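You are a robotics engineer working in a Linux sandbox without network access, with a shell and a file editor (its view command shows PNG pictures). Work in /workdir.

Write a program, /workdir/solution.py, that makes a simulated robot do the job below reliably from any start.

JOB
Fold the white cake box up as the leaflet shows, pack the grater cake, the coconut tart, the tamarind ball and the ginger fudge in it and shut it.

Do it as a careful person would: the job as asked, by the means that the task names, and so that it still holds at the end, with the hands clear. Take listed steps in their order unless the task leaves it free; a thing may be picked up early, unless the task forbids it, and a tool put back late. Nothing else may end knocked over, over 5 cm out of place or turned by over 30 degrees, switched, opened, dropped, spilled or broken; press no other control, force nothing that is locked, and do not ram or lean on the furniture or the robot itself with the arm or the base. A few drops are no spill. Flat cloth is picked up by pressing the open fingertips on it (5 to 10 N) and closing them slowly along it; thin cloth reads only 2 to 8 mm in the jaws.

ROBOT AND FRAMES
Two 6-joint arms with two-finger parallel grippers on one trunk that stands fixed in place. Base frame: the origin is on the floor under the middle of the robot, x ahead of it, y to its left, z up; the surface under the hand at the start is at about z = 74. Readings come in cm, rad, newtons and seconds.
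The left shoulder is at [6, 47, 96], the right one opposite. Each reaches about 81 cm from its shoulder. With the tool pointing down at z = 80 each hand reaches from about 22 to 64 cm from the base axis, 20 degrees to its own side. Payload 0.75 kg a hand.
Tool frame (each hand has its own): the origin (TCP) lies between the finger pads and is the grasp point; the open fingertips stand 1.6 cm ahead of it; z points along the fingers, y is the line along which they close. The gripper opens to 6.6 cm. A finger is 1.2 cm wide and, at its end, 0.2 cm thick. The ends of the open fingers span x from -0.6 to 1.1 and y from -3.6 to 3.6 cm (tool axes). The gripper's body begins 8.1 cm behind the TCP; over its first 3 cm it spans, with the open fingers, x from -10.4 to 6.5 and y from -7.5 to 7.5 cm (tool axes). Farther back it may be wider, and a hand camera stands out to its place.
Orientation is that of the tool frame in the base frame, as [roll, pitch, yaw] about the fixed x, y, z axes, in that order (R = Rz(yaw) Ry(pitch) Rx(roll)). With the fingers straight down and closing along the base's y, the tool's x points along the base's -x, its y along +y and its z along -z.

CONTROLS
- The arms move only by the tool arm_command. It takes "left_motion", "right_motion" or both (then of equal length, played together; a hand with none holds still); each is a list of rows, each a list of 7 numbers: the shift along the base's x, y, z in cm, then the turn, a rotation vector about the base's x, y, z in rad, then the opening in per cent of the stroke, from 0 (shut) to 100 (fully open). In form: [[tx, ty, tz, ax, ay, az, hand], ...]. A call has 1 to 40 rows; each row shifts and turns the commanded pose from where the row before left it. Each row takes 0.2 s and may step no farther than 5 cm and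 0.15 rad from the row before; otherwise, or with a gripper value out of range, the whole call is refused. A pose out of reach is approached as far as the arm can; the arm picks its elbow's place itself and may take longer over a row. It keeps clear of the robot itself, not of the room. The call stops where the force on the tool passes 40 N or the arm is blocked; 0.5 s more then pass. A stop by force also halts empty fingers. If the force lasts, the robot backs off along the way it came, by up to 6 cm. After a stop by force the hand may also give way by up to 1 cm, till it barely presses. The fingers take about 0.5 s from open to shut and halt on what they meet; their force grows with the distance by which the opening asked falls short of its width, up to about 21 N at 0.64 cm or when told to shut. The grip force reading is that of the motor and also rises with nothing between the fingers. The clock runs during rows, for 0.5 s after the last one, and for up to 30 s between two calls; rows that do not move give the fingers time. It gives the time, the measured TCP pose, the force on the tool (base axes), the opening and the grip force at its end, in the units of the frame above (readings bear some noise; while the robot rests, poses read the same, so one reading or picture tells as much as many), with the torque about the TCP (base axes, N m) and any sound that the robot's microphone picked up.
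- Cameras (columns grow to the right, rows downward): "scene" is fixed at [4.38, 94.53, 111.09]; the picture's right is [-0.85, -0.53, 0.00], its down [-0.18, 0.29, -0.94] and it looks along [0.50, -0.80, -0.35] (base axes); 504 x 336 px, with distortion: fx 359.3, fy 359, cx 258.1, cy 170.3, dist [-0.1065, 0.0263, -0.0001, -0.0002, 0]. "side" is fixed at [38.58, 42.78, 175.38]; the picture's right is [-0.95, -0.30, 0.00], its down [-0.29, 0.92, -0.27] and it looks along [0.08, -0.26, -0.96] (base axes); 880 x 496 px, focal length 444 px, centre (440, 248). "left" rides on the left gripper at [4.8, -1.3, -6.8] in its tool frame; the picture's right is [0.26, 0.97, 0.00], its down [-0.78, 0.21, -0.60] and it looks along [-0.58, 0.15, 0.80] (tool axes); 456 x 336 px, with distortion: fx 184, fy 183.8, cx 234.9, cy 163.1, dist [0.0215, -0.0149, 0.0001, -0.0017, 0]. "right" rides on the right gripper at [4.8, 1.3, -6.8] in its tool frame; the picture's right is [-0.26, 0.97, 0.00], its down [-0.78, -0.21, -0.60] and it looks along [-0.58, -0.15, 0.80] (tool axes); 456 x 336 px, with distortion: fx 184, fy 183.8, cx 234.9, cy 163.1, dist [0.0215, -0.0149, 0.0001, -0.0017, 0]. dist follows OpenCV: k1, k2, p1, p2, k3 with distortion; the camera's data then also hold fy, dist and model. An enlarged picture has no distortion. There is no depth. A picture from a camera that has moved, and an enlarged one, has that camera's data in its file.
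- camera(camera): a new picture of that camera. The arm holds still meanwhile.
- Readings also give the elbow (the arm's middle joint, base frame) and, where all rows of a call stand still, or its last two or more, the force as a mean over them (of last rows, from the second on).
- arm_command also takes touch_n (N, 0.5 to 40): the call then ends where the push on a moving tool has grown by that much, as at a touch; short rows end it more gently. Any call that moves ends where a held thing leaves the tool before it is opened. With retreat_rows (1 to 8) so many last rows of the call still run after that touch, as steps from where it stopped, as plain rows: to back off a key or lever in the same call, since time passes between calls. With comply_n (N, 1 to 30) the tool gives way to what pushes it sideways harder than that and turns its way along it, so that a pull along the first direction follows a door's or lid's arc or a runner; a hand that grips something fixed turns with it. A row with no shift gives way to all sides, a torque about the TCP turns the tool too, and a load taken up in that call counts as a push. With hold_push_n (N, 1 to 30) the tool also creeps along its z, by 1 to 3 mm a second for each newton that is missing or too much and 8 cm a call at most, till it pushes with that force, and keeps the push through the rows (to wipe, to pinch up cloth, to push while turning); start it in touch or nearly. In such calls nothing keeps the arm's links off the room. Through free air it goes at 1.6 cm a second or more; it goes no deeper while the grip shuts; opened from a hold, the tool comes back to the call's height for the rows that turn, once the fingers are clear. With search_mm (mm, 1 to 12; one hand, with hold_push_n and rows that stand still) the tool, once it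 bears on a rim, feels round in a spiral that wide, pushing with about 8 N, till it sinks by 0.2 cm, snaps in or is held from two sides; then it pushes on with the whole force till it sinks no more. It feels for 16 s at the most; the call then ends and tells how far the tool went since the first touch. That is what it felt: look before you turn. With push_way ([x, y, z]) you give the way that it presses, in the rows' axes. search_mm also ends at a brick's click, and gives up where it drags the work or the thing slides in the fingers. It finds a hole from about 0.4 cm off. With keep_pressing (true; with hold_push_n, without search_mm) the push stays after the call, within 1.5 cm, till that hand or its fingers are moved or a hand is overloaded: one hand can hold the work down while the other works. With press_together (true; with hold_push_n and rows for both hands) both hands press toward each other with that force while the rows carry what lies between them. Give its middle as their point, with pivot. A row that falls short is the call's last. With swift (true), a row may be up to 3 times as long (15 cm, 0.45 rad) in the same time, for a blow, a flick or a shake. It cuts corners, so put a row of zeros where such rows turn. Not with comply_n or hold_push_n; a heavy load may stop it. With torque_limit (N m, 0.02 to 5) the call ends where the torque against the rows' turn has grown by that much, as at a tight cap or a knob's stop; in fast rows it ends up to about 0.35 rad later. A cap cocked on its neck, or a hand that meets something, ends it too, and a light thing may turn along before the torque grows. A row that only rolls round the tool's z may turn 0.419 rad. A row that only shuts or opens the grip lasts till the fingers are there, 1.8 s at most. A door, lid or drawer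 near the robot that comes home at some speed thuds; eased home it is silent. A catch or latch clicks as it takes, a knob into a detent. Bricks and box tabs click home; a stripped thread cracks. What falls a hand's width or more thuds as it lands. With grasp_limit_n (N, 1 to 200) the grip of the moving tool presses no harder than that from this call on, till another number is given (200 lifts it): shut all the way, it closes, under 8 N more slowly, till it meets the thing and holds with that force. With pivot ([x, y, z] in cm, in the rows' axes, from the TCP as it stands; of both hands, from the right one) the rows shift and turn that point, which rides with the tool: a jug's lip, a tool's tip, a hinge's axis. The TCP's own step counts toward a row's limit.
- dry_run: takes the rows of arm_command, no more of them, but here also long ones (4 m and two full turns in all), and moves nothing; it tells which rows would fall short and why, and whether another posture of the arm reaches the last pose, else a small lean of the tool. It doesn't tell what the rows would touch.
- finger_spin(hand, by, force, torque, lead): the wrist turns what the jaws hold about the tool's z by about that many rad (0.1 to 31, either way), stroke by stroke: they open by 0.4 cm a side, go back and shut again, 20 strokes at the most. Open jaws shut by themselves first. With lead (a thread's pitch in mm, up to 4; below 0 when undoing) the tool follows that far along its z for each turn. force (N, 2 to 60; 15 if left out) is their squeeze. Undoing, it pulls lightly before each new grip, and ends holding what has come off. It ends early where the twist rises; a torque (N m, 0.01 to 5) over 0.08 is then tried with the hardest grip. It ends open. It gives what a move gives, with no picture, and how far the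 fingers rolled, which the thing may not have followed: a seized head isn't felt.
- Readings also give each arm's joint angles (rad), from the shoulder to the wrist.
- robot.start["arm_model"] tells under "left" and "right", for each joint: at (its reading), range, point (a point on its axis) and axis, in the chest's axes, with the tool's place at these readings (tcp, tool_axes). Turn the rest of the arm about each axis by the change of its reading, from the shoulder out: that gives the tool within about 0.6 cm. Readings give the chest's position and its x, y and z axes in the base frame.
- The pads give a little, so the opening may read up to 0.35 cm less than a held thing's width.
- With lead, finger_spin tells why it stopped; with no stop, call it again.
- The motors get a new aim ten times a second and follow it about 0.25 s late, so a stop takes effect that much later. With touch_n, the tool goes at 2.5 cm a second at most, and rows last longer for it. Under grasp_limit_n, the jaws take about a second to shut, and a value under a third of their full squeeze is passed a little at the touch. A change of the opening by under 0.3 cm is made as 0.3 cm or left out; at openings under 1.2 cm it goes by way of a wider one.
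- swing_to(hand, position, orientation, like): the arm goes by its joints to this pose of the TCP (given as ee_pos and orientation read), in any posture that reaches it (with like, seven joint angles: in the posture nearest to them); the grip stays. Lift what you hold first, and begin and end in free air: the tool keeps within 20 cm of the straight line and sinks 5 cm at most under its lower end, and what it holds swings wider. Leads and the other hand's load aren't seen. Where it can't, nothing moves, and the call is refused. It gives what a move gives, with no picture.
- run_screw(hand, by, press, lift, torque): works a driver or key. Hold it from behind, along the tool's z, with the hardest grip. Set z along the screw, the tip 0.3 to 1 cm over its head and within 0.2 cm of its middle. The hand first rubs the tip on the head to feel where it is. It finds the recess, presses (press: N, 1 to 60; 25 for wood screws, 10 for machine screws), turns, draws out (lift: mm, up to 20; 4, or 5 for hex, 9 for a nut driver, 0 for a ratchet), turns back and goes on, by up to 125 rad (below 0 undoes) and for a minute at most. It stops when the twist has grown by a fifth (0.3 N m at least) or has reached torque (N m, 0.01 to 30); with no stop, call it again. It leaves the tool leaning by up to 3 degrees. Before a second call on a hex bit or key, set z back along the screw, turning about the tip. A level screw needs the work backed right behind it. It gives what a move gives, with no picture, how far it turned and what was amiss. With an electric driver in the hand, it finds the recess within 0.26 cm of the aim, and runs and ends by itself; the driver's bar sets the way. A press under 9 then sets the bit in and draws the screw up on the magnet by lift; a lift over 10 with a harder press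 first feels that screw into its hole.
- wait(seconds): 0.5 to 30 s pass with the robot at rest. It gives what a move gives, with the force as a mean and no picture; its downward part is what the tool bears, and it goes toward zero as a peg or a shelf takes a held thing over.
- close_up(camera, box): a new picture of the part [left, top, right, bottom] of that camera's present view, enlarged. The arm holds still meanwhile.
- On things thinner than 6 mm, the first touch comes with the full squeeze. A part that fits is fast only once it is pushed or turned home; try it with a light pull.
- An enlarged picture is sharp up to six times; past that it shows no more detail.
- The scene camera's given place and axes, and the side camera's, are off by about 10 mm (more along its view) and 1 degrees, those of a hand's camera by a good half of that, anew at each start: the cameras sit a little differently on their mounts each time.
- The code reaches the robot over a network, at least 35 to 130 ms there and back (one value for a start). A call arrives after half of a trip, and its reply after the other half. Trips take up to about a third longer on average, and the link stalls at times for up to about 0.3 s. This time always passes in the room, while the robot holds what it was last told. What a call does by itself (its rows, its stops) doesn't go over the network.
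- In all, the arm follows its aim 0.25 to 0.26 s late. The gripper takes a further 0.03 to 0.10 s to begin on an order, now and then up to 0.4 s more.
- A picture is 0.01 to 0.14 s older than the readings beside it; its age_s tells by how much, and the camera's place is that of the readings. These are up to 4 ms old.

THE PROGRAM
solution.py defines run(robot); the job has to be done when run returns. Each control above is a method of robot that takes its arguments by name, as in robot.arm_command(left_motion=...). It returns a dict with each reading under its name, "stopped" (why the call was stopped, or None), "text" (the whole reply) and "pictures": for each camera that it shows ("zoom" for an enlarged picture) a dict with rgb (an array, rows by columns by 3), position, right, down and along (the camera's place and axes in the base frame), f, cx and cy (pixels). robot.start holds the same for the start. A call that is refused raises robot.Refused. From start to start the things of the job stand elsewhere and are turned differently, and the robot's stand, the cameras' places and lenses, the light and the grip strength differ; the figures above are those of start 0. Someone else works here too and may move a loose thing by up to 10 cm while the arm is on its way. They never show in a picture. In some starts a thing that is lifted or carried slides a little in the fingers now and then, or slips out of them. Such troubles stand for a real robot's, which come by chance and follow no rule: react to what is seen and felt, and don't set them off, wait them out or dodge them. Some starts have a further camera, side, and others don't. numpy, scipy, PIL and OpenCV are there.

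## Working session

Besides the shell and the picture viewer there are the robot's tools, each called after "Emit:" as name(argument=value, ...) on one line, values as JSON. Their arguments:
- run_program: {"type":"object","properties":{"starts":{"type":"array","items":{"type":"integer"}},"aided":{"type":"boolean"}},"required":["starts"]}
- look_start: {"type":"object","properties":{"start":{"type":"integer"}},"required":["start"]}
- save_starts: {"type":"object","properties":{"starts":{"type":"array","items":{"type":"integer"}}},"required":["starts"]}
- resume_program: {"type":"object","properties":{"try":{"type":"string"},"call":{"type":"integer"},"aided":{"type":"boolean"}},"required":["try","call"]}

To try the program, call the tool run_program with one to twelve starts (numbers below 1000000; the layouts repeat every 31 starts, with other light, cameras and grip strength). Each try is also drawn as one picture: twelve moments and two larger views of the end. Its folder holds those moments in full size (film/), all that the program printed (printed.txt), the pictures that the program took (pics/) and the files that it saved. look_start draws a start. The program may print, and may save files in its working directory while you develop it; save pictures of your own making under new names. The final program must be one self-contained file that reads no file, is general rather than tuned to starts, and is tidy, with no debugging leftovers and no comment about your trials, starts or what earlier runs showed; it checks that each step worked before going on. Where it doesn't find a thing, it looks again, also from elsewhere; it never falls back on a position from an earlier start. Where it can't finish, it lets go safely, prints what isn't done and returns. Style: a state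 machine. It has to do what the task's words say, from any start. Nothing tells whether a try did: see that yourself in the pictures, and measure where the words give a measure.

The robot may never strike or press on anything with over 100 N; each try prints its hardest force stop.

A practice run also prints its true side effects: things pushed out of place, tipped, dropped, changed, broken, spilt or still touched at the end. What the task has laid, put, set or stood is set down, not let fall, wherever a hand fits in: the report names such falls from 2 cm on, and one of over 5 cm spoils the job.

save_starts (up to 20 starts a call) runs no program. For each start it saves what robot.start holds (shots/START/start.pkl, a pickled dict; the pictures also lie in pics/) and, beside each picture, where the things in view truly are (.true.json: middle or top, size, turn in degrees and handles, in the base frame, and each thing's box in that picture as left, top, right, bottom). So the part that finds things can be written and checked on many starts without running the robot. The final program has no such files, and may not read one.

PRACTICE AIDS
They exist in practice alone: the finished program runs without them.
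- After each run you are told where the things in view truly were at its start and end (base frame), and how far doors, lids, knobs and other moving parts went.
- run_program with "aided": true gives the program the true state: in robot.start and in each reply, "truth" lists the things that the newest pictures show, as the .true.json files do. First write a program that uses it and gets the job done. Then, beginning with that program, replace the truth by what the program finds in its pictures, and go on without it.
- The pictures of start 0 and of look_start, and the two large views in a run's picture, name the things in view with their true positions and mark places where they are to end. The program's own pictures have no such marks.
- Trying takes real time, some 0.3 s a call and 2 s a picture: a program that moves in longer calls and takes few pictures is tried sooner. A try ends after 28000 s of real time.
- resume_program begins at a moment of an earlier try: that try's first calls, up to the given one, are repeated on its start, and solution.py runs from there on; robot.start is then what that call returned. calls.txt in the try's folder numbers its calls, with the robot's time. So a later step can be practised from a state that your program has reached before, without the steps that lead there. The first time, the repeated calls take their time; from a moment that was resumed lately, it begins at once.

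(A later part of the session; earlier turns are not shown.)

```bash
cd /workdir; ls; wc -l src/*.py; cat src/core.py src/box.py
```

```text
__pycache__
exp
mk.sh
pics
runs
shots
solution.py
src
start0
tools
view
  115 src/bench.py
   95 src/box.py
  281 src/core.py
  259 src/job.py
  103 src/room.py
  336 src/sight.py
  150 src/ways.py
 1339 total
import re
from functools import partial
from itertools import product

import numpy as np
import cv2
from scipy.linalg import block_diag
from scipy.spatial.transform import Rotation

TABLE = 74.0
UP = np.array([0., 0., 1.])
STROKE = 6.6
TIP = 1.6
FLIP = np.diag([-1., -1., 1.])
HANGING = np.diag([-1., 1., -1.])


class Setback(Exception):
    """A step did not go as it should."""


# ---------------------------------------------------------------- geometry

def unit(v):
    v = np.asarray(v, float)
    return v / np.linalg.norm(v)


def spin(v):
    """Rotation matrix of a rotation vector."""
    return cv2.Rodrigues(np.asarray(v, float))[0]


def rotvec(R):
    return Rotation.from_matrix(R).as_rotvec()


def yawed(degrees):
    return spin([0, 0, np.radians(degrees)])


def wrapped(degrees):
    return (degrees + 180) % 360 - 180


def polar(degrees, radius=1.):
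    return radius * np.array([np.cos(np.radians(degrees)), np.sin(np.radians(degrees))])


def frame(z, y):
    """Tool axes with the fingers along z that close along y."""
    z = unit(z)
    y = unit(y - z * (z @ y))
    return np.array([np.cross(y, z), y, z]).T


# ---------------------------------------------------------------- arms

class Kinematics:
    """Closed-form model of one arm, used to choose postures that keep off the joints' ends."""
    JOINTS, AMPLE = [0, 1, 3, 4, 5, 6], .25
    FRICTION = np.array([.003, .0175, .009, .004, .005, .004])
    HULL = np.array([[0, 7.5, -8.1], [0, -7.5, -8.1], [0, 7.5, -11], [0, -7.5, -11], [-10.4, 2, -8.1],
                     [-10.4, -2, -8.1], [6.5, 2.5, -6.5], [6.5, -2.5, -6.5], [0, 0, -20]])

    def __init__(self, model, chest, room):
        self.room, self.errors = room, np.zeros(6)
        self.at = np.array(model['at'])[self.JOINTS]
        self.low, self.high = np.array(model['range'])[self.JOINTS].T
        self.axes = np.array([unit(a) for a in np.array(model['axis'])[self.JOINTS]])
        self.points = np.array(model['point'])[self.JOINTS] + chest
        self.shoulder, elbow, wrist = self.points[[1, 2, 4]]
        u, _, v = np.linalg.svd(np.array(model['tool_axes']).T)
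        self.tool = u @ v
        self.offset = self.tool.T @ (np.array(model['tcp']) + chest - wrist)
        self.upper, self.fore = np.linalg.norm(elbow - self.shoulder), np.linalg.norm(wrist - elbow)
        self.zero = self.arm_angles(wrist)
        self.wrist_axes = frame(self.axes[3], self.axes[4])
        self.straight = self.tool.T @ spin(self.axes[4] * self.at[4]) @ self.wrist_axes

    def arm_angles(self, wrist):
        d = wrist - self.shoulder
        n, a, b = np.linalg.norm(d), self.upper, self.fore
        lift = np.arccos(np.clip((a * a + n * n - b * b) / (2 * a * n), -1, 1))
        bend = np.arccos(np.clip((a * a + b * b - n * n) / (2 * a * b), -1, 1))
        return np.array([np.arctan2(d[1], d[0]) * self.axes[0, 2], -np.arcsin(d[2] / n) - lift, -bend])

    def chain(self, q):
        """Axis and point of each joint at the angles q, and the turn and shift of the last link."""
        R, origin, joints = np.eye(3), np.zeros(3), []
        for axis, point, angle in zip(self.axes, self.points, q - self.at):
            joints.append((R @ axis, R @ point + origin))
            R = R @ spin(axis * angle)
            origin = joints[-1][1] - R @ point
        return joints, R, origin

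    def orientation(self, q):
        return self.chain(q)[1] @ self.tool

    def displaced(self, q, change, p, R):
        """Where a pose that rides on the hand goes when the joints change from q."""
        (_, A, a), (_, B, b) = self.chain(q), self.chain(q + change)
        return B @ A.T @ (p - a) + b, B @ A.T @ R

    def command(self, q, p, R, sense):
        """The pose to ask for so that the tool truly rests at (p, R), given the joints' errors and friction."""
        lever = np.linalg.norm((p - R @ self.offset - self.shoulder)[:2]) / 45
        return self.displaced(q, self.FRICTION * [1, lever, 1, 1, 1, 1] * sense - self.errors, p, R)

    def postures(self, p, R, near):
        """Both wrist solutions for a pose, the one nearer to the joints `near` first."""
        d = self.arm_angles(p - R @ self.offset) - self.zero
        A = spin(self.axes[0] * d[0]) @ spin(self.axes[1] * d[1]) @ spin(self.axes[2] * d[2])
        M = self.wrist_axes.T @ A.T @ R @ self.straight
        a, b, c = np.arctan2(M[1, 2], M[0, 2]), np.arccos(np.clip(M[2, 2], -1, 1)), np.arctan2(M[2, 1], -M[2, 0])
        found = []
        for w in ((a, b, c), (a + np.pi, -b, c + np.pi)):
            q = np.r_[self.at[:3] + d, self.at[3] + w[0], w[1], self.at[5] + w[2]]
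            q[[3, 5]] += 2 * np.pi * np.round((near - q)[[3, 5]] / (2 * np.pi))
            found.append(q)
        return sorted(found, key=lambda q: np.abs(q - near).sum())

    def margin(self, q, p, R):
        """Room (about rad) to the joints' ends, the wrist's dead point and what stands around."""
        q, stretch = q - self.errors, self.upper + self.fore - np.linalg.norm(p - R @ self.offset - self.shoulder)
        return min((q - self.low).min(), (self.high - q).min(), stretch / 3, abs(q[4]) - .12,
                   self.room.clearance(p + self.HULL @ R.T))

    def follow(self, q, way):
        """Joints at the end of straight moves through the poses, and the least margin on the way."""
        worst = np.inf
        for (p, R, *_), (P, Q, *_) in zip([way[0]] + way[:-1], way):
            turn = rotvec(Q @ R.T)
            n = int(max(np.linalg.norm(P - p) / 5, np.linalg.norm(turn) / .2)) + 1
            for k in range(1, n + 1):
                pose = p + (P - p) * k / n, spin(turn * k / n) @ R
                q = self.postures(*pose, q)[0]
                worst = min(worst, self.margin(q, *pose))
        return q, worst

    def posture(self, p, R):
        return max(self.postures(p, R, np.zeros(6)), key=lambda q: q[4])

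    def best(self, way, variants):
        """Of {variant: cost}, the one whose way(*variant) has most room for its cost, and that score."""
        best = -np.inf, None
        for variant in sorted(variants, key=variants.get):
            if self.AMPLE - variants[variant] > best[0]:
                poses = way(*variant)
                room = min(self.follow(self.posture(*poses[0][:2]), poses)[1], self.AMPLE)
                best = max(best, (room - variants[variant], variant), key=lambda found: found[0])
        return best


class Hand:
    """One arm: its readings, the opening last asked of it and the way in which each joint last moved."""

    def __init__(self, rig, name, start):
        self.rig, self.name = rig, name
        self.kin = Kinematics(start['arm_model'][name], np.array(start['chest position']), rig.room)
        self.opening, self.sense = min(STROKE, self.width), np.zeros(6)

    @property
    def pose(self):
        """Where the tool truly is."""
        p, angles = (np.array(self.rig.now[self.name + key], float) for key in ('_ee_pos', '_orientation'))
        return self.kin.displaced(self.joints, self.kin.errors, p, Rotation.from_euler('xyz', angles).as_matrix())

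    p = property(lambda self: self.pose[0])
    R = property(lambda self: self.pose[1])
    joints = property(lambda self: np.array(self.rig.now[self.name + '_joint angles'])[Kinematics.JOINTS])
    q = property(lambda self: self.joints + self.kin.errors)
    tip = property(lambda self: self.p + TIP * self.R[:, 2])
    width = property(lambda self: self.rig.now[self.name + '_width'])
    force = property(lambda self: np.array(self.rig.now[self.name + '_ft_force']))

    def poses(self, way, step):
        """Short steps from here through waypoints (position, orientation, opening[, least rows]); None keeps a value."""
        p, R, w = self.p, self.R, self.opening
        yield p, R, w
        for P, Q, W, *least in way:
            P, Q, W = (p if P is None else P), (R if Q is None else Q), (w if W is None else W)
            turn = rotvec(Q @ R.T)
            n = int(max(np.ceil(np.linalg.norm(P - p) / step), np.ceil(np.linalg.norm(turn) / .13), 1, *least))
            for k in np.arange(1, n + 1) / n:
                yield p + (P - p) * k, spin(turn * k) @ R, w + (W - w) * k
            p, R, w = P, Q, W

    def rows(self, way, step):
        """Rows for a way, each ahead of the wanted pose by what the joints' friction takes."""
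        rows, q, last = [], self.q, None
        for p, R, w in self.poses(way, step):
            q, before = self.kin.postures(p, R, q)[0], q
            if last:
                self.sense = np.clip(self.sense + (q - before) / .0015, -1, 1)
            aim = self.kin.command(q, p, R, self.sense)
            if last:
                shift, turn = aim[0] - last[0], rotvec(aim[1] @ last[1].T)
                n = int(max(np.linalg.norm(shift) / 4.9, np.linalg.norm(turn) / .149)) + 1
                rows += [[float(x) for x in (*shift / n, *turn / n, np.clip(w / STROKE * 100, 0, 100))]] * n
            last, self.opening = aim, w
        return rows

    def move(self, way, **options):
        self.rig.move({self: way}, **options)

    def shift(self, d, opening=None, rows=1, **options):
        self.move([(self.p + d, None, opening, rows)], **options)

    def grip(self, opening, rows=4, **options):
        self.move([(None, None, opening, rows)], **options)

    def push(self, way, force, toward=-UP, **options):
        """Follow a way while pushing with a force."""
        self.move(way, hold_push_n=force, push_way=[float(x) for x in toward], **options)

    def press(self, force, rows=8, **options):
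        self.push([(None, None, None, rows)], force, **options)

    def reach(self, pose, within=.2):
        """Go to a pose through free air, and trim till the reading agrees."""
        p, R, opening = pose[:3]
        for _ in range(3):
            self.move([(p, R, opening, 2)])
            if np.linalg.norm(p - self.p) < within and np.linalg.norm(rotvec(R @ self.R.T)) < within / 6:
                return
        if np.linalg.norm(p - self.p) > within + 1.2:
            raise Setback('the %s hand did not get to its pose' % self.name)

    def fly(self, pose, height):
        """Rise to a height over the table or more, cross to above a pose while the wrist turns, and sink to it."""
        (p, R, opening), q0 = pose[:3], self.q
        q = self.kin.posture(p, R)
        n = int(np.abs(q - q0).max() / .4) + 1

        def way(z):
            a, b = (np.r_[x[:2], max(x[2], TABLE + z)] for x in (self.p, p))
            across = [(a + (b - a) * k / n, self.kin.orientation(q0 + (q - q0) * k / n), opening) for k in range(1, n)]
            return [(a, self.R, None)] + across + [(b, R, opening), (p, R, opening)]
        z = max(height + np.array([0, 5, 10]), key=lambda z: min(self.kin.follow(q0, way(z))[1], .05))
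        self.move(way(z), step=3.5)

    def let_go(self, opening=3.5, back=6.):
        self.move([(None, None, opening, 3), (self.p - back * self.R[:, 2], None, None, 3)])


class Rig:
    """The robot with its latest readings."""

    def __init__(self, robot):
        self.robot, self.now, self.room = robot, dict(robot.start), Room()
        self.hands = self.left, self.right = Hand(self, 'left', robot.start), Hand(self, 'right', robot.start)

    def call(self, control, **arguments):
        try:
            reply = getattr(self.robot, control)(**arguments)
        except self.robot.Refused as refusal:
            raise Setback(str(refusal)) from refusal
        self.now.update(reply)
        return reply

    def move(self, ways, step=2., laden=False, **options):
        """Play the hands' ways together. Card may slip from between the fingers on the way, a load may not."""
        rows = {hand: hand.rows(way, step) for hand, way in ways.items()}
        before = {hand: hand.q for hand in ways}
        n = max(map(len, rows.values()))
        for own in rows.values():
            own += [[0.] * 6 + own[-1][6:]] * (n - len(own))
        k = 0
        while k < n:
            reply = self.call('arm_command', **{h.name + '_motion': r[k:k + 40] for h, r in rows.items()}, **options)
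            lost = not laden and re.search(r'row (\d+).*left the tool', reply['text'])
            if reply['stopped']:
                for hand in ways:
                    hand.sense = np.zeros(6)
                if not lost:
                    raise Setback(reply['stopped'])
            k += max(int(lost[1]), 1) if lost else 40
        if 'hold_push_n' in options:
            for hand, q in before.items():
                hand.sense = np.clip(hand.sense + (hand.q - q) / .003, -1, 1)


# ---------------------------------------------------------------- the box

CARD = .3


def mirrored(half):
    return half + [(-x, y) for x, y in half[::-1]]


def blank():
    """The flat blank, cm: name -> (parent, point on the crease, way out from it, outline). Y runs toward the lid."""
    panels = {
        'base': (None, (0, 0), (0, 1), mirrored([(8.15, -8.65), (8.15, 8.65)])),
        'front wall': ('base', (0, -8.65), (0, -1), mirrored([(8.25, -13.56), (8.25, -8.65)])),
        'wall top': ('front wall', (0, -13.56), (0, -1), mirrored([(7.85, -14.24), (7.85, -13.56)])),
        'inner wall': ('wall top', (0, -14.24), (0, -1), mirrored([(7.55, -18.87), (7.55, -14.24)])),
        'back wall': ('base', (0, 8.65), (0, 1), mirrored([(8.12, 8.65), (8.12, 13.59)])),
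        'lid': ('back wall', (0, 13.59), (0, 1), mirrored([(7.72, 13.59), (7.72, 29.86)])),
        'lid flap': ('lid', (0, 29.86), (0, 1), mirrored([(7.25, 29.86), (6.05, 33.83)]))}
    for side, s in (('left ', -1), ('right ', 1)):
        for name, parent, crease, out, outline in (
                ('side', 'base', (8.15, 0), (1, 0), [(8.15, -8.35), (13.05, -8.35), (13.05, 8.35), (8.15, 8.35)]),
                ('front ear', side + 'side', (8.15, -8.33), (0, -1),
                 [(8.44, -14.27), (11.8, -14.27), (12.8, -12.3), (12.8, -8.33), (8.44, -8.33)]),
                ('back ear', side + 'side', (8.15, 8.33), (0, 1),
                 [(8.44, 8.33), (12.8, 8.33), (12.8, 11.94), (11.8, 13.92), (8.44, 13.92)]),
                ('lid wing', 'lid', (7.66, 0), (1, 0), [(7.66, 14.2), (9.3, 14.85), (10.15, 15.8), (10.9, 17.1),
                                                        (11.76, 18.66), (11.76, 27.5), (7.66, 29.05)])):
            panels[side + name] = (parent, (s * crease[0], crease[1]), (s * out[0], out[1]),
                                   [(s * x, y) for x, y in outline[::s]])
    return panels


PANELS = blank()
DEPTH = {name: ((np.array(outline) - crease) @ out).max() for name, (_, crease, out, outline) in PANELS.items()}


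class Box:
    """Where the box stands (middle of the base's underside, axes) and how far each crease is folded, in degrees."""

    def __init__(self, origin, axes, folds=()):
        self.origin, self.axes = np.array(origin, float), axes
        self.folds = {**dict.fromkeys(PANELS, 0.), **dict(folds)}

    yaw = property(lambda self: np.degrees(np.arctan2(self.axes[1, 0], self.axes[0, 0])))

    def folded(self, folds):
        return Box(self.origin, self.axes, {**self.folds, **folds})

    def stood(self, x, y, yaw):
        return Box([x, y, TABLE], yawed(yaw), self.folds)

    def drawn(self, y, goal):
        """Where the flat blank trails to when the point y of its middle line is drawn to a goal."""
        start, tail = self.at(0, y), self.at(0, 6.7 - 230 / (y - 6.7))
        length = np.linalg.norm(tail - start)
        for point in np.linspace(start, goal, 20):
            tail = point + unit(tail - point) * length
        along = unit(tail - goal) * -np.sign(y)
        return self.stood(*(goal - along * y)[:2], np.degrees(np.arctan2(-along[0], along[1])))

    def tipped(self, name, angle):
        """The box with its base raised about one of the lid's creases, while the lid stays where it is."""
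        point, axes = self.crease(name)
        turn = spin(-axes[:, 1] * np.radians(angle))
        return Box(point + turn @ (self.origin - point), turn @ self.axes, {**self.folds, name: self.folds[name] + angle})

    def level(self):
        """The box with its base flat on the table, let down about the back crease."""
        point = self.crease('back wall')[0] - yawed(self.yaw) @ [0, PANELS['back wall'][1][1], 0]
        return self.stood(*point[:2], self.yaw)

    def corners(self, names=PANELS):
        return np.array([self.at(x, y, CARD, name) for name in names for x, y in PANELS[name][3]])

    def placement(self, name):
        """Turn and shift that take a panel from the flat blank to where it is."""
        parent, crease, out, _ = PANELS[name]
        if parent is None:
            return self.axes, self.origin
        R, t = self.placement(parent)
        turn, crease = spin(np.radians(self.folds[name]) * np.array([out[1], -out[0], 0.])), np.r_[crease, CARD / 2]
        return R @ turn, t + R @ (crease - turn @ crease)

    def at(self, x, y, z=0., on='base'):
        R, t = self.placement(on)
        return t + R @ [x, y, z]

    def crease(self, name, along=0.):
        """A point under a crease, and axes in which the unfolded panel lies toward -x."""
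        parent, (x, y), (u, v), _ = PANELS[name]
        R, t = self.placement(parent)
        return t + R @ [x + along * abs(v), y + along * abs(u), 0], R @ np.array([[-u, v, 0], [-v, -u, 0], [0, 0, 1.]])
```

```bash
cd /workdir; cat src/ways.py src/bench.py
```

```text
# ---------------------------------------------------------------- ways of the hands

OUTER, MIDDLE, INNER = 1, 0, -1
BACK, LID = PANELS['back wall'][1][1], PANELS['lid'][1][1]
FRONT = ('front wall', 'wall top', 'inner wall')
OVERLAP = 1.5
SWAYS = (0, -10, 10, -20, 20, -30, 30)


class Section:
    """Hand poses in a cut across a crease. A point is (out from the crease, up); a lean tips the hand outward,
    a sway tips it along the crease, and a flip rolls it half round."""

    def __init__(self, point, axes, sway=0, flip=False):
        self.point, self.axes, self.sway, self.flip = point, axes, sway, flip

    def place(self, point):
        return self.point + self.axes @ [-point[0], 0, point[1]]

    def at(self, point, lean=0, opening=0, finger=OUTER, rows=1):
        """The pose that puts one fingertip, or the middle between both, at a point."""
        (c, s), (cos, sin) = polar(lean), polar(self.sway)
        across = self.axes @ [c, 0, s]
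        R = frame(self.axes @ [cos * s, sin, -cos * c], across) @ (FLIP if self.flip else np.eye(3))
        return self.place(point) + finger * across * opening / 2 - TIP * R[:, 2], R, opening, rows

    def pinch(self, angle, radius, opening=0, rows=1, height=CARD / 2):
        """The pose of fingers astride a panel folded by an angle, their tips at a radius from the crease."""
        return self.at(polar(angle, radius) + [0, height], 90 - angle, opening, MIDDLE, rows)

    def local(self, place):
        return ((place - self.point) @ self.axes)[::2] * [-1, 1]

    def where(self, hand, finger=OUTER):
        across = hand.R[:, 1] * np.sign(hand.R[:, 1] @ self.axes[:, 0])
        return self.local(hand.tip - finger * across * hand.width / 2)


def above(pose, height):
    return (pose[0] + height * UP, *pose[1:3])


def stay(rows):
    return None, None, None, rows


def swayed(sways=SWAYS, cost=.003):
    return {(sway, flip): abs(sway) * cost for sway in sways for flip in (False, True)}


def pointing(spot, heading, lean, flip, opening=0.):
    """Both fingertips level at a spot, the fingers pointing down and toward a heading."""
    return Section(spot, yawed(heading - 90), lean, flip).at((0, 0), 0, opening, MIDDLE)


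def press_way(spot, heading, lean, flip):
    pose = pointing(spot, heading, lean, flip)
    return [above(pose, 7), above(pose, 1.2), pose]


def slide_way(spot, goal, *variant):
    pose = pointing(spot, *variant)
    return [above(pose, 8), above(pose, 1), pointing(goal, *variant)]


def lid_way(box, sway, flip):
    """Up to the far edge of the flat lid with the open fingers, and round with that edge."""
    cut, length = Section(*box.crease('lid'), sway, flip), DEPTH['lid'] + DEPTH['lid flap']
    return [cut.at(point, 20, STROKE) for point in ((length + 1, 7), (length + .8, .3), polar(58, length))]


def front_way(box, sway, flip):
    """Under the raised front edge of the blank, and shut on it."""
    edge = box.at(-4, -18.87, CARD / 2, 'inner wall')
    cut, height = Section(np.r_[edge[:2], TABLE], yawed(box.yaw + 90), sway, flip), edge[2] - TABLE
    z = max(.7, height - 2.6)
    out = .5 - (height - z) * np.tan(np.radians(40))
    return [cut.at((out + 2.5, z + 4), 40, STROKE), cut.at((out + 2.5, z), 40, STROKE), cut.at((out, z), 40, STROKE),
            cut.at((out - .4, z + 1), 40, 0, rows=8), cut.at((out, z + 10), 40, 0)]


def catch_way(box, down, name, top, along, sway, end_sway, flip):
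    """Astride a panel's raised edge, shut on it, and round with it about its crease, which by then lies as in `down`."""
    angle, depth, radius = box.folds[name], DEPTH[name], DEPTH[name] - OVERLAP
    cut, lean = Section(*box.crease(name, along), sway, flip), np.clip(75 - angle, 10, 25)
    back = polar(90 - lean)
    under = polar(angle, depth) + [0, CARD / 2] + polar(-lean, np.interp(angle, (20, 60), (.6, 1.5))) - (depth - radius + .2) * back
    under += back * max(0, TABLE + .5 - cut.place(under)[2]) / back[1]
    way = [cut.at(point, lean, STROKE) for point in (under + 6 * back + [.7, 0], under + [.7, 0], under)]
    way.append(cut.pinch(90 - lean, radius, rows=12))
    for a in np.linspace(86, top, 7):
        way.append(Section(*down.crease(name, along), np.interp(a, (70, 105), (sway, end_sway)), flip).pinch(a, radius, height=.3))
    return way


def flatten_way(box, name, top, along, sway, flip):
    """From a pinch on a panel rolled inward: the inner finger goes down to hold the box, the outer one presses the panel on."""
    cut, radius = Section(*box.crease(name, along), sway, flip), DEPTH[name] - OVERLAP
    tip = polar(top, radius) + [0, .4]
    anchor = tip + polar(top + 90) * (tip[1] - CARD) / polar(top - 90)[1]

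    def span(point, anchor):
        d = point - anchor
        return cut.at(point, -np.degrees(np.arctan2(d[1], d[0])), np.linalg.norm(d), rows=5)
    return [span(tip, anchor), span(polar(160, radius - .2) + [0, .3], anchor), span(polar(170, radius) + [0, .3], anchor - [1.3, 0])]


def ear_way(box, name, top, sway, end_sway, flip):
    """Astride a standing ear from above, shut on it, round about its upright crease and back to square."""
    side, end = np.sign(PANELS[name][3][1])
    corner, angle = box.at(side * 8.15, end * 8.33, CARD / 2), box.folds[name]
    slant = np.clip(90 - box.folds[PANELS[name][0]], -6, 10)
    up = box.axes @ np.insert(polar(90 - slant) * [side, 1], 1, 0)

    def pose(a, height, opening, rows=1):
        along, (c, s) = spin(up * np.radians(a) * side * end) @ box.axes[:, 1] * end, polar(np.interp(a, (20, 90), (sway, end_sway)))
        R = frame(s * along - c * up, np.cross(up, along)) @ (FLIP if flip else np.eye(3))
        return corner + up * height + along * np.interp(a, (30, 120), (3.6, 4.2)) - TIP * R[:, 2], R, opening, rows
    wide = np.interp(angle, (70, 100), (4.5, 3))
    way = [pose(angle, 9, wide), pose(angle, 2.3, wide), pose(angle, 2.3, 0, 6)]
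    return way + [pose(a, 2.3, 0, 2) for a in np.linspace(angle, top, 11)[1:]] + [pose(a, 2.3, 0, 2) for a in (140, 120, 100)]


def carry_way(box, goal, along, sway, flip):
    """Astride the left side wall, shut on it, and on with it to a new stand."""
    here, there = (Section(*b.crease('left side', along), sway, flip) for b in (box, goal))
    angle = np.clip(box.folds['left side'], 80, 95)
    return [here.pinch(angle, 9, 4.5), here.pinch(angle, 2.3, 4.5), here.pinch(angle, 2.3, rows=6), there.pinch(angle, 2.3, rows=10)]


def scoop_way(box, sway, flip):
    """Under the edge of the flat front with the open fingers, up with it, and back."""
    cut, length = Section(*box.crease('front wall'), sway, flip), 10.2
    points = [(length + 1.7, 7), (length + 1.7, .4)] + [polar(a, length) - polar(48, .9) for a in (9, 15, 25, 35, 47)]
    points += [polar(58, 9), polar(73, 8.4), polar(88, 7.8), polar(98, 7.5), (8, 6.5), (12, 11.5)]
    return [cut.at(point, 42, 6.5, rows=2) for point in points]


def roll_way(box, sway, flip):
    """Astride the inner wall, shut on it, up with the front wall and on over the top."""
    cut, hold = Section(*box.crease('front wall'), sway, flip), 2.8
    point = cut.local(box.at(0, PANELS['inner wall'][1][1] - hold, CARD / 2, 'inner wall'))
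    finger = np.clip(sum(box.folds[name] for name in FRONT), 68, 135)
    way = [cut.at(point + polar(finger, d), 90 - finger, w, MIDDLE, n) for d, w, n in ((7, 5, 1), (0, 5, 1), (0, 0, 8))]
    for wall, inner in ((60, 78), (74, 90), (84, 104), (92, 118), (98, 131), (102, 143), (104, 154)):
        point = polar(wall, DEPTH['front wall']) + polar(inner, DEPTH['wall top'] + hold) + [0, CARD / 2]
        way.append(cut.at(point, 90 - max(inner, finger), 0, MIDDLE, 2))
    return way


# ---------------------------------------------------------------- looking and reaching

class Bench(Rig):
    """The robot with its eyes on the box, and the moves that many steps share."""
    GAZE = unit([-.36, 0, .93])

    def __init__(self, robot):
        super().__init__(robot)
        self.tracker = Tracker({hand.name: hand.kin for hand in self.hands})
        self.first = [self.view(name, picture) for name, picture in robot.start['pictures'].items()]
        self.fixed = [view for view in self.first if view.joints is None]
        self.busy, self.lifted = set(), False

    box = property(lambda self: self.tracker.box)
    headroom = property(lambda self: max(self.box.corners()[:, 2].max() - TABLE + 4, 9))

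    def view(self, name, picture):
        hand = next((hand for hand in self.hands if hand.name == name), None)
        return self.tracker.aim(View(name, picture, hand.joints, hand in getattr(self, 'busy', ())) if hand else View(name, picture))

    def photo(self, name):
        return self.view(name, self.call('camera', camera=name)['pictures'][name])

    def close_ups(self, points):
        """Enlarged pictures from the fixed cameras of the space round some points."""
        views = []
        for view in self.fixed:
            pixels = self.tracker.aim(view).project(points[:, None] + np.r_[np.eye(3), -np.eye(3)] * 4).reshape(-1, 2)
            low, high = np.clip(pixels.min(0), 0, view.size - 40), np.clip(pixels.max(0), 40, view.size)
            reply = self.call('close_up', camera=view.name, box=[int(x) for x in (*low, *np.maximum(high, low + 40))])
            views.append(self.view(view.name, reply['pictures']['zoom']))
        return views

    def expect(self, box=None, **doubts):
        self.tracker.expect(box, lift=1.5 * self.lifted, **doubts)

    def look(self, *hands):
        """Bring the estimate of the box up to date; by default every hand that is near it takes a picture."""
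        self.expect()
        corners = self.box.corners()
        hands = hands or [hand for hand in self.hands if np.linalg.norm(corners - hand.p, axis=1).min() < 25]
        views = self.close_ups(corners) + [self.photo(hand.name) for hand in hands]
        if not self.tracker.update(views):
            raise Setback('the box is not where it was')
        return views

    def viewpoints(self, hand, target, distance):
        """Poses, with their joints, from which a hand's camera looks at a target."""
        other = self.right if hand is self.left else self.left
        for lean, heading, roll in product((5, 22, 40), range(0, 360, 40), range(0, 360, 40)):
            R = yawed(heading) @ spin([0, -np.radians(lean), 0]) @ yawed(roll - heading) @ HANGING
            p = target - distance * R @ self.GAZE
            q = hand.kin.posture(p, R)
            apart = min(np.linalg.norm((p - k * R[:, 2] - other.p + k * other.R[:, 2])[:2]) for k in (0, 15))
            if hand.kin.margin(q, p, R) > .2 and abs(q[3]) < 1.4 and abs(q[5]) < 2.2 and p[2] > TABLE + 10 and apart > 20:
                yield (p, R, STROKE), q

    def watch(self, hand, target, distance, worth):
        """Fly to the viewpoint of a target that is worth most."""
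        choices = list(self.viewpoints(hand, target, distance))
        if not choices:
            return False
        hand.fly(max(choices, key=lambda choice: worth(*choice))[0], self.headroom)
        return True

    def withdraw(self, hand):
        """Take a hand up and out of the other one's way."""
        self.busy.discard(hand)
        place = np.array([36., -18., 96.] if hand is self.right else [34., 36., 98.])
        place[2] = max(place[2], TABLE + self.headroom) if self.box else 100
        hand.fly((place, HANGING, STROKE), self.headroom if self.box else 26)

    def approach(self, hand, way, variants):
        """Choose the best variant of way(box, ...), fly to its start, and lay it out anew on a look from there."""
        for _ in range(3):
            score, variant = hand.kin.best(partial(way, self.box), variants)
            if score < -.35:
                raise Setback('no way for the %s arm' % hand.name)
            start = way(self.box, *variant)[0]
            hand.fly(start, self.headroom)
            self.look()
            poses = way(self.box, *variant)
            if np.linalg.norm(poses[0][0] - start[0]) < 2.5:
                hand.reach(poses[0], .6)
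                return poses, variant
        raise Setback('the box keeps moving')

    @staticmethod
    def presses(hand, spot, headings=(0, -40, 40, -80, 80), leans=(0, 10, 20, 28, 35, 42)):
        """Variants (heading, lean, flip) for pressing on a spot, leaning about the way from the shoulder."""
        d = spot - hand.kin.shoulder
        return {(np.degrees(np.arctan2(d[1], d[0])) + turn, lean, flip): lean * .002 + abs(turn) * .0003
                for turn in headings for lean in leans for flip in (False, True)}

    def hold_down(self, hand, panel, x, y, force, variants=None):
        """Press on a panel with shut fingertips, and keep pressing."""
        def way(box, *variant):
            return press_way(box.at(x, y, CARD, panel), *variant)
        poses, _ = self.approach(hand, way, variants or self.presses(hand, self.box.at(x, y)))
        hand.reach(poses[1], .3)
        hand.press(force, 8 + int(4 * (poses[2][0][2] - TABLE - TIP)), keep_pressing=True)
        self.busy.add(hand)

    def slide(self, hand, poses, force):
        """Set the fingertips on a flat thing and slide it over the table."""
        hand.reach(poses[1], .4)
        hand.press(force, 6)
        p, R = poses[2][:2]
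        for _ in range(3):
            rest = np.linalg.norm((p - hand.p)[:2])
            if rest > .4:
                hand.push([(np.r_[p[:2], hand.p[2]], R, None, int(rest / 1.2) + 2)], force)
        hand.shift(9 * UP)
```

```bash
cd /workdir; cat src/job.py; cat mk.sh; cat exp/s4.py; cat tools/out.sh
```

```text
# ---------------------------------------------------------------- the job

SIDES = ('right side', 'left side')
BACK_EARS, FRONT_EARS = ('left back ear', 'right back ear'), ('right front ear', 'left front ear')
WINGS = ('right lid wing', 'left lid wing')


class Job(Bench):
    """The state machine: decide() names the state that serves the first goal not yet met, and each state checks itself."""

    def __init__(self, robot):
        super().__init__(robot)
        self.done, self.tray, self.home, self.sweets, self.grasp = set(), None, None, {}, None

    # ------------------------------------------------------------ getting ready

    def find_blank(self):
        views, self.first = self.first, None
        if not views:
            self.withdraw(self.right)
            for y in (18, 36):
                self.left.fly((np.array([40., y + 8 * np.random.rand(), 104]), yawed(np.random.uniform(-30, 30)) @ HANGING, STROKE), 28)
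                views = (views or []) + [self.photo('left')]
            views += [self.photo(view.name) for view in self.fixed]
        if self.tracker.find_blank(views) and self.tracker.share > .72:
            self.room.find_leaflet(views)
            self.room.find_table(views)
            if self.room.foot is not None:
                self.done.add('found')

    def calibrate(self, hand, spots):
        """Learn the errors of an arm's joints from pictures of the blank in unlike postures."""
        used = [hand.q]
        for x, y, distance in spots:
            def worth(pose, q):
                return min(np.linalg.norm((q - other) * [1, 1, 1, 1, 1, .4]) for other in used) - .25 * np.abs(q - hand.q).max()
            if self.watch(hand, self.box.at(x, y), distance, worth):
                used.append(hand.q)
                self.tracker.expect(slide=.05, turn=.1, bend=0)
                view = self.photo(hand.name)
                if not self.tracker.update([view]):
                    self.look(hand)

    def learn_left(self):
        self.withdraw(self.right)
        self.look()
        self.calibrate(self.left, ((0, 6, 24), (0, -8, 17), (0, 22, 17), (0, 2, 15), (0, 12, 20), (0, -4, 22)))
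        self.done.add('left learnt')

    def learn_right(self):
        self.withdraw(self.left)
        self.calibrate(self.right, ((0, -12, 26), (0, -12, 17), (0, -8, 21), (0, -15, 15), (0, -10, 18)))
        self.withdraw(self.right)
        self.done.add('right learnt')

    def misplacement(self, goal):
        return np.linalg.norm(goal.origin - self.box.origin), wrapped(goal.yaw - self.box.yaw)

    def place_blank(self):
        """Draw the flat blank, by one end at a time, to where both hands reach it."""
        goal = self.stand(1)
        front, back = (goal.at(0, y) - self.box.at(0, y) for y in (-16.5, 31.8))
        y, other = (-16.5, 31.8) if np.linalg.norm(front) / .8 > abs(back @ goal.axes[:, 0]) / 2 else (31.8, -16.5)

        def way(box, *variant):
            return slide_way(box.at(0, y, CARD), goal.at(0, y, CARD), *variant)
        poses, _ = self.approach(self.left, way, self.presses(self.left, self.box.at(0, y)))
        self.slide(self.left, poses, 5)
        self.expect(self.box.drawn(y, goal.at(0, y)), slide=1.5, turn=4)
        self.look()

    def stand(self, phase):
        return self.box.stood(*{1: (42.5, 22.5, 8), 2: (39, 20, -12), 3: (36.5, 11, -12)}[phase])

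    def lift_lid(self):
        """Bend the lid up a little, so that pressing on it will raise the front of the blank."""
        left, length = self.left, DEPTH['lid'] + DEPTH['lid flap']
        self.hold_down(self.right, 'inner wall', 0, -16.5, 13)
        poses, _ = self.approach(left, lid_way, swayed((0, -10, 10), .01))
        cut = Section(*self.box.crease('lid'))
        left.reach(poses[1])
        left.press(3, 6)
        left.push([(left.p + cut.axes @ [2.3, 0, 0], None, None, 12)], 1.5)
        angles = (0, 4, 9, 16, 25, 35, 47, 58)
        for a, b in zip(angles, angles[1:]):
            step = cut.place(polar(b, length)) - cut.place(polar(a, length))
            left.push([(left.p + step, None, None, 5)], 4, cut.point - cut.place(polar((a + b) / 2)))
        left.move([(left.p + cut.axes @ [-6, 0, -4], None, None, 5), (left.p + cut.axes @ [-10, 0, -3], None, None)])
        self.expect(slide=.6, turn=2, folds={'lid': (14, 10), 'lid flap': (2, 5)})
        self.withdraw(self.right)
        self.look()

    def take_front(self):
        """Press the lid down so that the front rises, and take its edge with the right hand."""
        left, right = self.left, self.right
        self.hold_down(left, 'lid', 0, 25, 5)
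        self.lifted, rise = True, self.box.folds['lid']
        tipped = self.box.folded({'lid': 0}).tipped('lid', rise * .35)
        self.expect(tipped, slide=.5, folds={'lid': (rise * .55, 4), 'back wall': (-2, 3)})
        self.look()
        poses, _ = self.approach(right, front_way, swayed())
        right.reach(poses[1], .3)
        right.reach(poses[2], .3)
        right.move(poses[3:4])
        self.busy = {right}
        left.shift(10 * UP)
        self.expect(self.box.level(), slide=.6, turn=2, folds={'lid': (10, 5), 'front wall': (5, 5), 'wall top': (11, 8), 'inner wall': (18, 10)})
        if right.width < .1:
            raise Setback('the front edge was missed')
        self.look()
        self.grasp = self.box.axes.T @ (right.tip - self.box.origin)

    holding_front = property(lambda self: self.right in self.busy and .08 < self.right.width < 1.2 and self.grasp is not None)

    def front_at(self, box, rows, lean=0.):
        """The right hand's pose that holds the front edge of a box."""
        R = spin(box.axes[:, 0] * np.radians(lean)) @ self.right.R
        return box.at(*self.grasp) - TIP * R[:, 2], R, None, rows

    def ramp(self):
        """Raise the front of the blank till the edges of the sides stand clear of the table."""
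        flat = self.box.level().folded({'lid': 0, 'back wall': 0})
        ramp = flat.tipped('lid', 17)
        self.right.move([self.front_at(ramp, 9)])
        self.lifted = True
        self.expect(ramp, slide=1, turn=2, folds={'lid': (16, 5), 'back wall': (0, 4), 'wall top': (6, 5), 'inner wall': (21, 5)}, bend=3)
        self.look()

    def turn_up(self, name, alongs, top, on_table):
        """Catch a panel's raised edge between the left fingers and roll it up about its crease."""
        left, right = self.left, self.right

        def flat(box):
            return box.level().folded({'lid': 0, 'back wall': 0}) if on_table else box

        def way(box, along, sway, end, flip):
            last = flatten_way(flat(box), name, top, along, end, flip) if on_table else []
            return catch_way(box, flat(box), name, top, along, sway, end, flip) + last
        variants = {(along, sway, end, flip): .02 * k + abs(sway) * .002 + abs(sway - end) * .003 + abs(end) * .001
                    for k, along in enumerate(alongs) for sway, flip in swayed() for end in {sway, 0}}
        poses, _ = self.approach(left, way, variants)
        left.move(poses[1:2])
        left.reach(poses[2])
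        left.move(poses[3:4])
        down = flat(self.box)
        self.move({left: [(*poses[4][:3], 10)], **({right: [self.front_at(down, 10)]} if self.lifted else {})})
        self.lifted = False
        if on_table:
            left.push(poses[5:11], 4)
            self.say(''); self.peek('rolled',name)
            left.push(poses[11:12] + [stay(3)], 10)
            self.say(''); self.peek('anchor',name)
            left.push(poses[12:13] + [stay(3)], 12)
            self.say(''); self.peek('160',name)
            left.push(poses[13:14] + [stay(3)], 12)
            self.say(''); self.peek('170',name)
            left.move([poses[11], (*poses[10][:3], 5)])
        else:
            left.move(poses[5:] + [stay(5)])
        left.move(poses[9:3:-1])
        left.let_go(3.5, 10)
        held = {'wall top': (12, 5), 'inner wall': (32, 5)} if name in SIDES else {}
        self.expect(down, slide=.7, turn=2, bend=2, folds={name: (.6 * top - 5, 28), 'lid': (8, 6), 'back wall': (0, 3), **held})
        self.look()

    def raise_side(self, name):
        if self.box.folds[name] < 35:
            self.ramp()
        self.turn_up(name, (-2, -.5), 145, True)

    def turn_ear(self, name):
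        left = self.left

        def way(box, *variant):
            return ear_way(box, name, 162, *variant)
        variants = {(sway, end, flip): (abs(sway) + abs(sway - end) + abs(end)) * .002
                    for sway, end, flip in product((0, 15, -15), (0, 15, -15), (False, True))}
        poses, _ = self.approach(left, way, variants)
        left.reach(poses[1], .25)
        left.move(poses[2:13] + [stay(8)])
        left.move(poses[13:])
        left.let_go(3, 8)
        self.expect(slide=.5, turn=2, bend=2, folds={name: (80, 28)})
        self.look()

    def soften_back(self):
        """Bend the back crease once, since a fresh one is stiffer than the lid's and would not rise before it."""
        left, right = self.left, self.right
        self.hold_down(left, 'back wall', 0, 12.4, 10, {(self.box.yaw - 90 + turn, lean, flip): abs(turn) * .003 + abs(lean - 20) * .003
                                                        for turn in (0, -20, 20) for lean in (12, 20, 28) for flip in (False, True)})
        flat = self.box
        arc = [self.front_at(flat.tipped('back wall', angle), 2, angle / 6) for angle in np.linspace(0, 48, 8)]
        arc = [pose for pose in arc if right.kin.margin(right.kin.posture(*pose[:2]), *pose[:2]) > 0]
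        right.move(arc[1:] + [stay(5)])
        right.move(arc[-2::-1])
        left.shift(10 * UP)
        self.busy.discard(left)
        self.done.add('back softened')
        self.expect(slide=.7, turn=2, bend=3, folds={'back wall': (8, 7), 'lid': (8, 6)})
        self.look()

    def release_front(self):
        self.right.let_go(4, 5)
        self.grasp = None
        self.withdraw(self.right)
        self.expect(slide=.5, turn=2, folds={'wall top': (6, 6), 'inner wall': (12, 10)})
        self.look()

    # ------------------------------------------------------------ the front

    def carry(self, goal):
        """Slide the box to a new stand by its left side."""
        left = self.left

        def way(box, *variant):
            return carry_way(box, goal, *variant)
        variants = {(along, sway, flip): abs(along - 3) * .01 + abs(sway) * .003 for along in (3, 0) for sway, flip in swayed(SWAYS[:5])}
        poses, _ = self.approach(left, way, variants)
        left.reach(poses[1], .3)
        left.move(poses[2:])
        left.reach(poses[3], .3)
        left.let_go(3.5, 8)
        self.expect(self.box.stood(*goal.origin[:2], goal.yaw), slide=1, turn=4, bend=2)
        self.look()

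    def stand_off(self):
        """Bring the left hand over the lid, where it leaves the front to the right hand."""
        self.busy.discard(self.left)
        self.left.fly((self.box.at(0, 14, self.headroom + 7), self.left.R, STROKE), self.headroom)

    def turn_front_ear(self, name):
        """Turn an ear in while the right hand keeps the front wall flat under it."""
        side, yaw = np.sign(PANELS[name][3][1][0]), self.box.yaw
        self.stand_off()
        variants = {(yaw + 88 - 12 * side + turn, lean, flip): abs(turn) * .003 + abs(lean - 30) * .005
                    for turn in (0, -15, 15) for lean in (30, 36, 42) for flip in (False, True)}
        self.hold_down(self.right, 'front wall', -4.7 * side, -12.5, 8, variants)
        self.turn_ear(name)
        self.stand_off()
        self.busy.discard(self.right)
        self.right.shift(8 * UP)

    def lift_front(self):
        """Scoop up the flat front with the right hand while the left one holds the base."""
        right = self.right
        self.hold_down(self.left, 'base', 0, 4.5, 12, self.presses(self.left, self.box.at(0, 4.5), leans=(10, 20, 28)))
        poses, _ = self.approach(right, scoop_way, swayed())
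        right.reach(poses[1], .3)
        right.press(3, 6)
        right.push([(right.p + self.box.axes @ [0, 2.4, 0], None, None, 10)], 1.5)
        right.move(poses[2:-2] + [stay(8)])
        right.move(poses[-2:])
        self.busy.clear()
        self.left.shift(12 * UP)
        self.withdraw(right)
        self.expect(slide=.5, turn=2, folds={'front wall': (45, 15), 'wall top': (8, 10), 'inner wall': (10, 12)})
        self.look()
#!/bin/bash
# mk.sh script.py [run call]
cd /workdir && { cat src/core.py src/box.py src/sight.py src/room.py src/ways.py src/bench.py src/job.py exp/dbg2.py "$1"; 
if [ -n "$2" ]; then python3 -c "
import pickle,glob
print('STATE=%r'%pickle.load(open(glob.glob('runs/$2*/states.pkl')[0],'rb'))[$3])"; fi; } > solution.py && python3 -m py_compile solution.py
def script(j):
    left=j.left; j.peekY=-7; j.peekR=45; j.verbose='l'; j.busy={left}
    cut=Section(*j.box.crease('front wall'),0,False)
    o,z=cut.where(left,INNER); print(o,z); F2=lambda dy,z,lean,w,rows:cut.at((o+dy,z),lean,w,INNER,rows)
    left.move([F2(0,5.6,-32,0,5),F2(0,5.6,-32,5.5,12),F2(0,5.5,-15,5.5,3),F2(0,5.5,8,5.5,3)])
    F3=lambda z,w,rows=3,lean=0,o=.25:cut.at((o,z),lean,w,OUTER,rows)
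    left.move([F3(4.7,3.3,7,14),F3(4.7,1.9,5,30)]); j.peek('held')
    left.press(14,6); j.peek('pressed')
    left.push([F3(cut.where(left)[1],1.7,6,0),stay(3)],18); j.peek('upright'); j.mark()
    z=cut.where(left)[1]
    left.move([F3(z+.3,2.8,4),F3(1.5,2.8,4)]); j.peek('low')
    left.move([F3(2.,0,8),stay(4)]); j.peek('squeezed'); j.mark()
    left.grip(0,5,grasp_limit_n=4); j.peek('light')
    left.shift(-1*UP,rows=6); j.peek('wiped')
    left.grip(4,4,grasp_limit_n=200); j.peek('open')
#!/bin/bash
cat $(ls -d /workdir/runs/* | tail -${1:-1} | head -1)/out.txt
```

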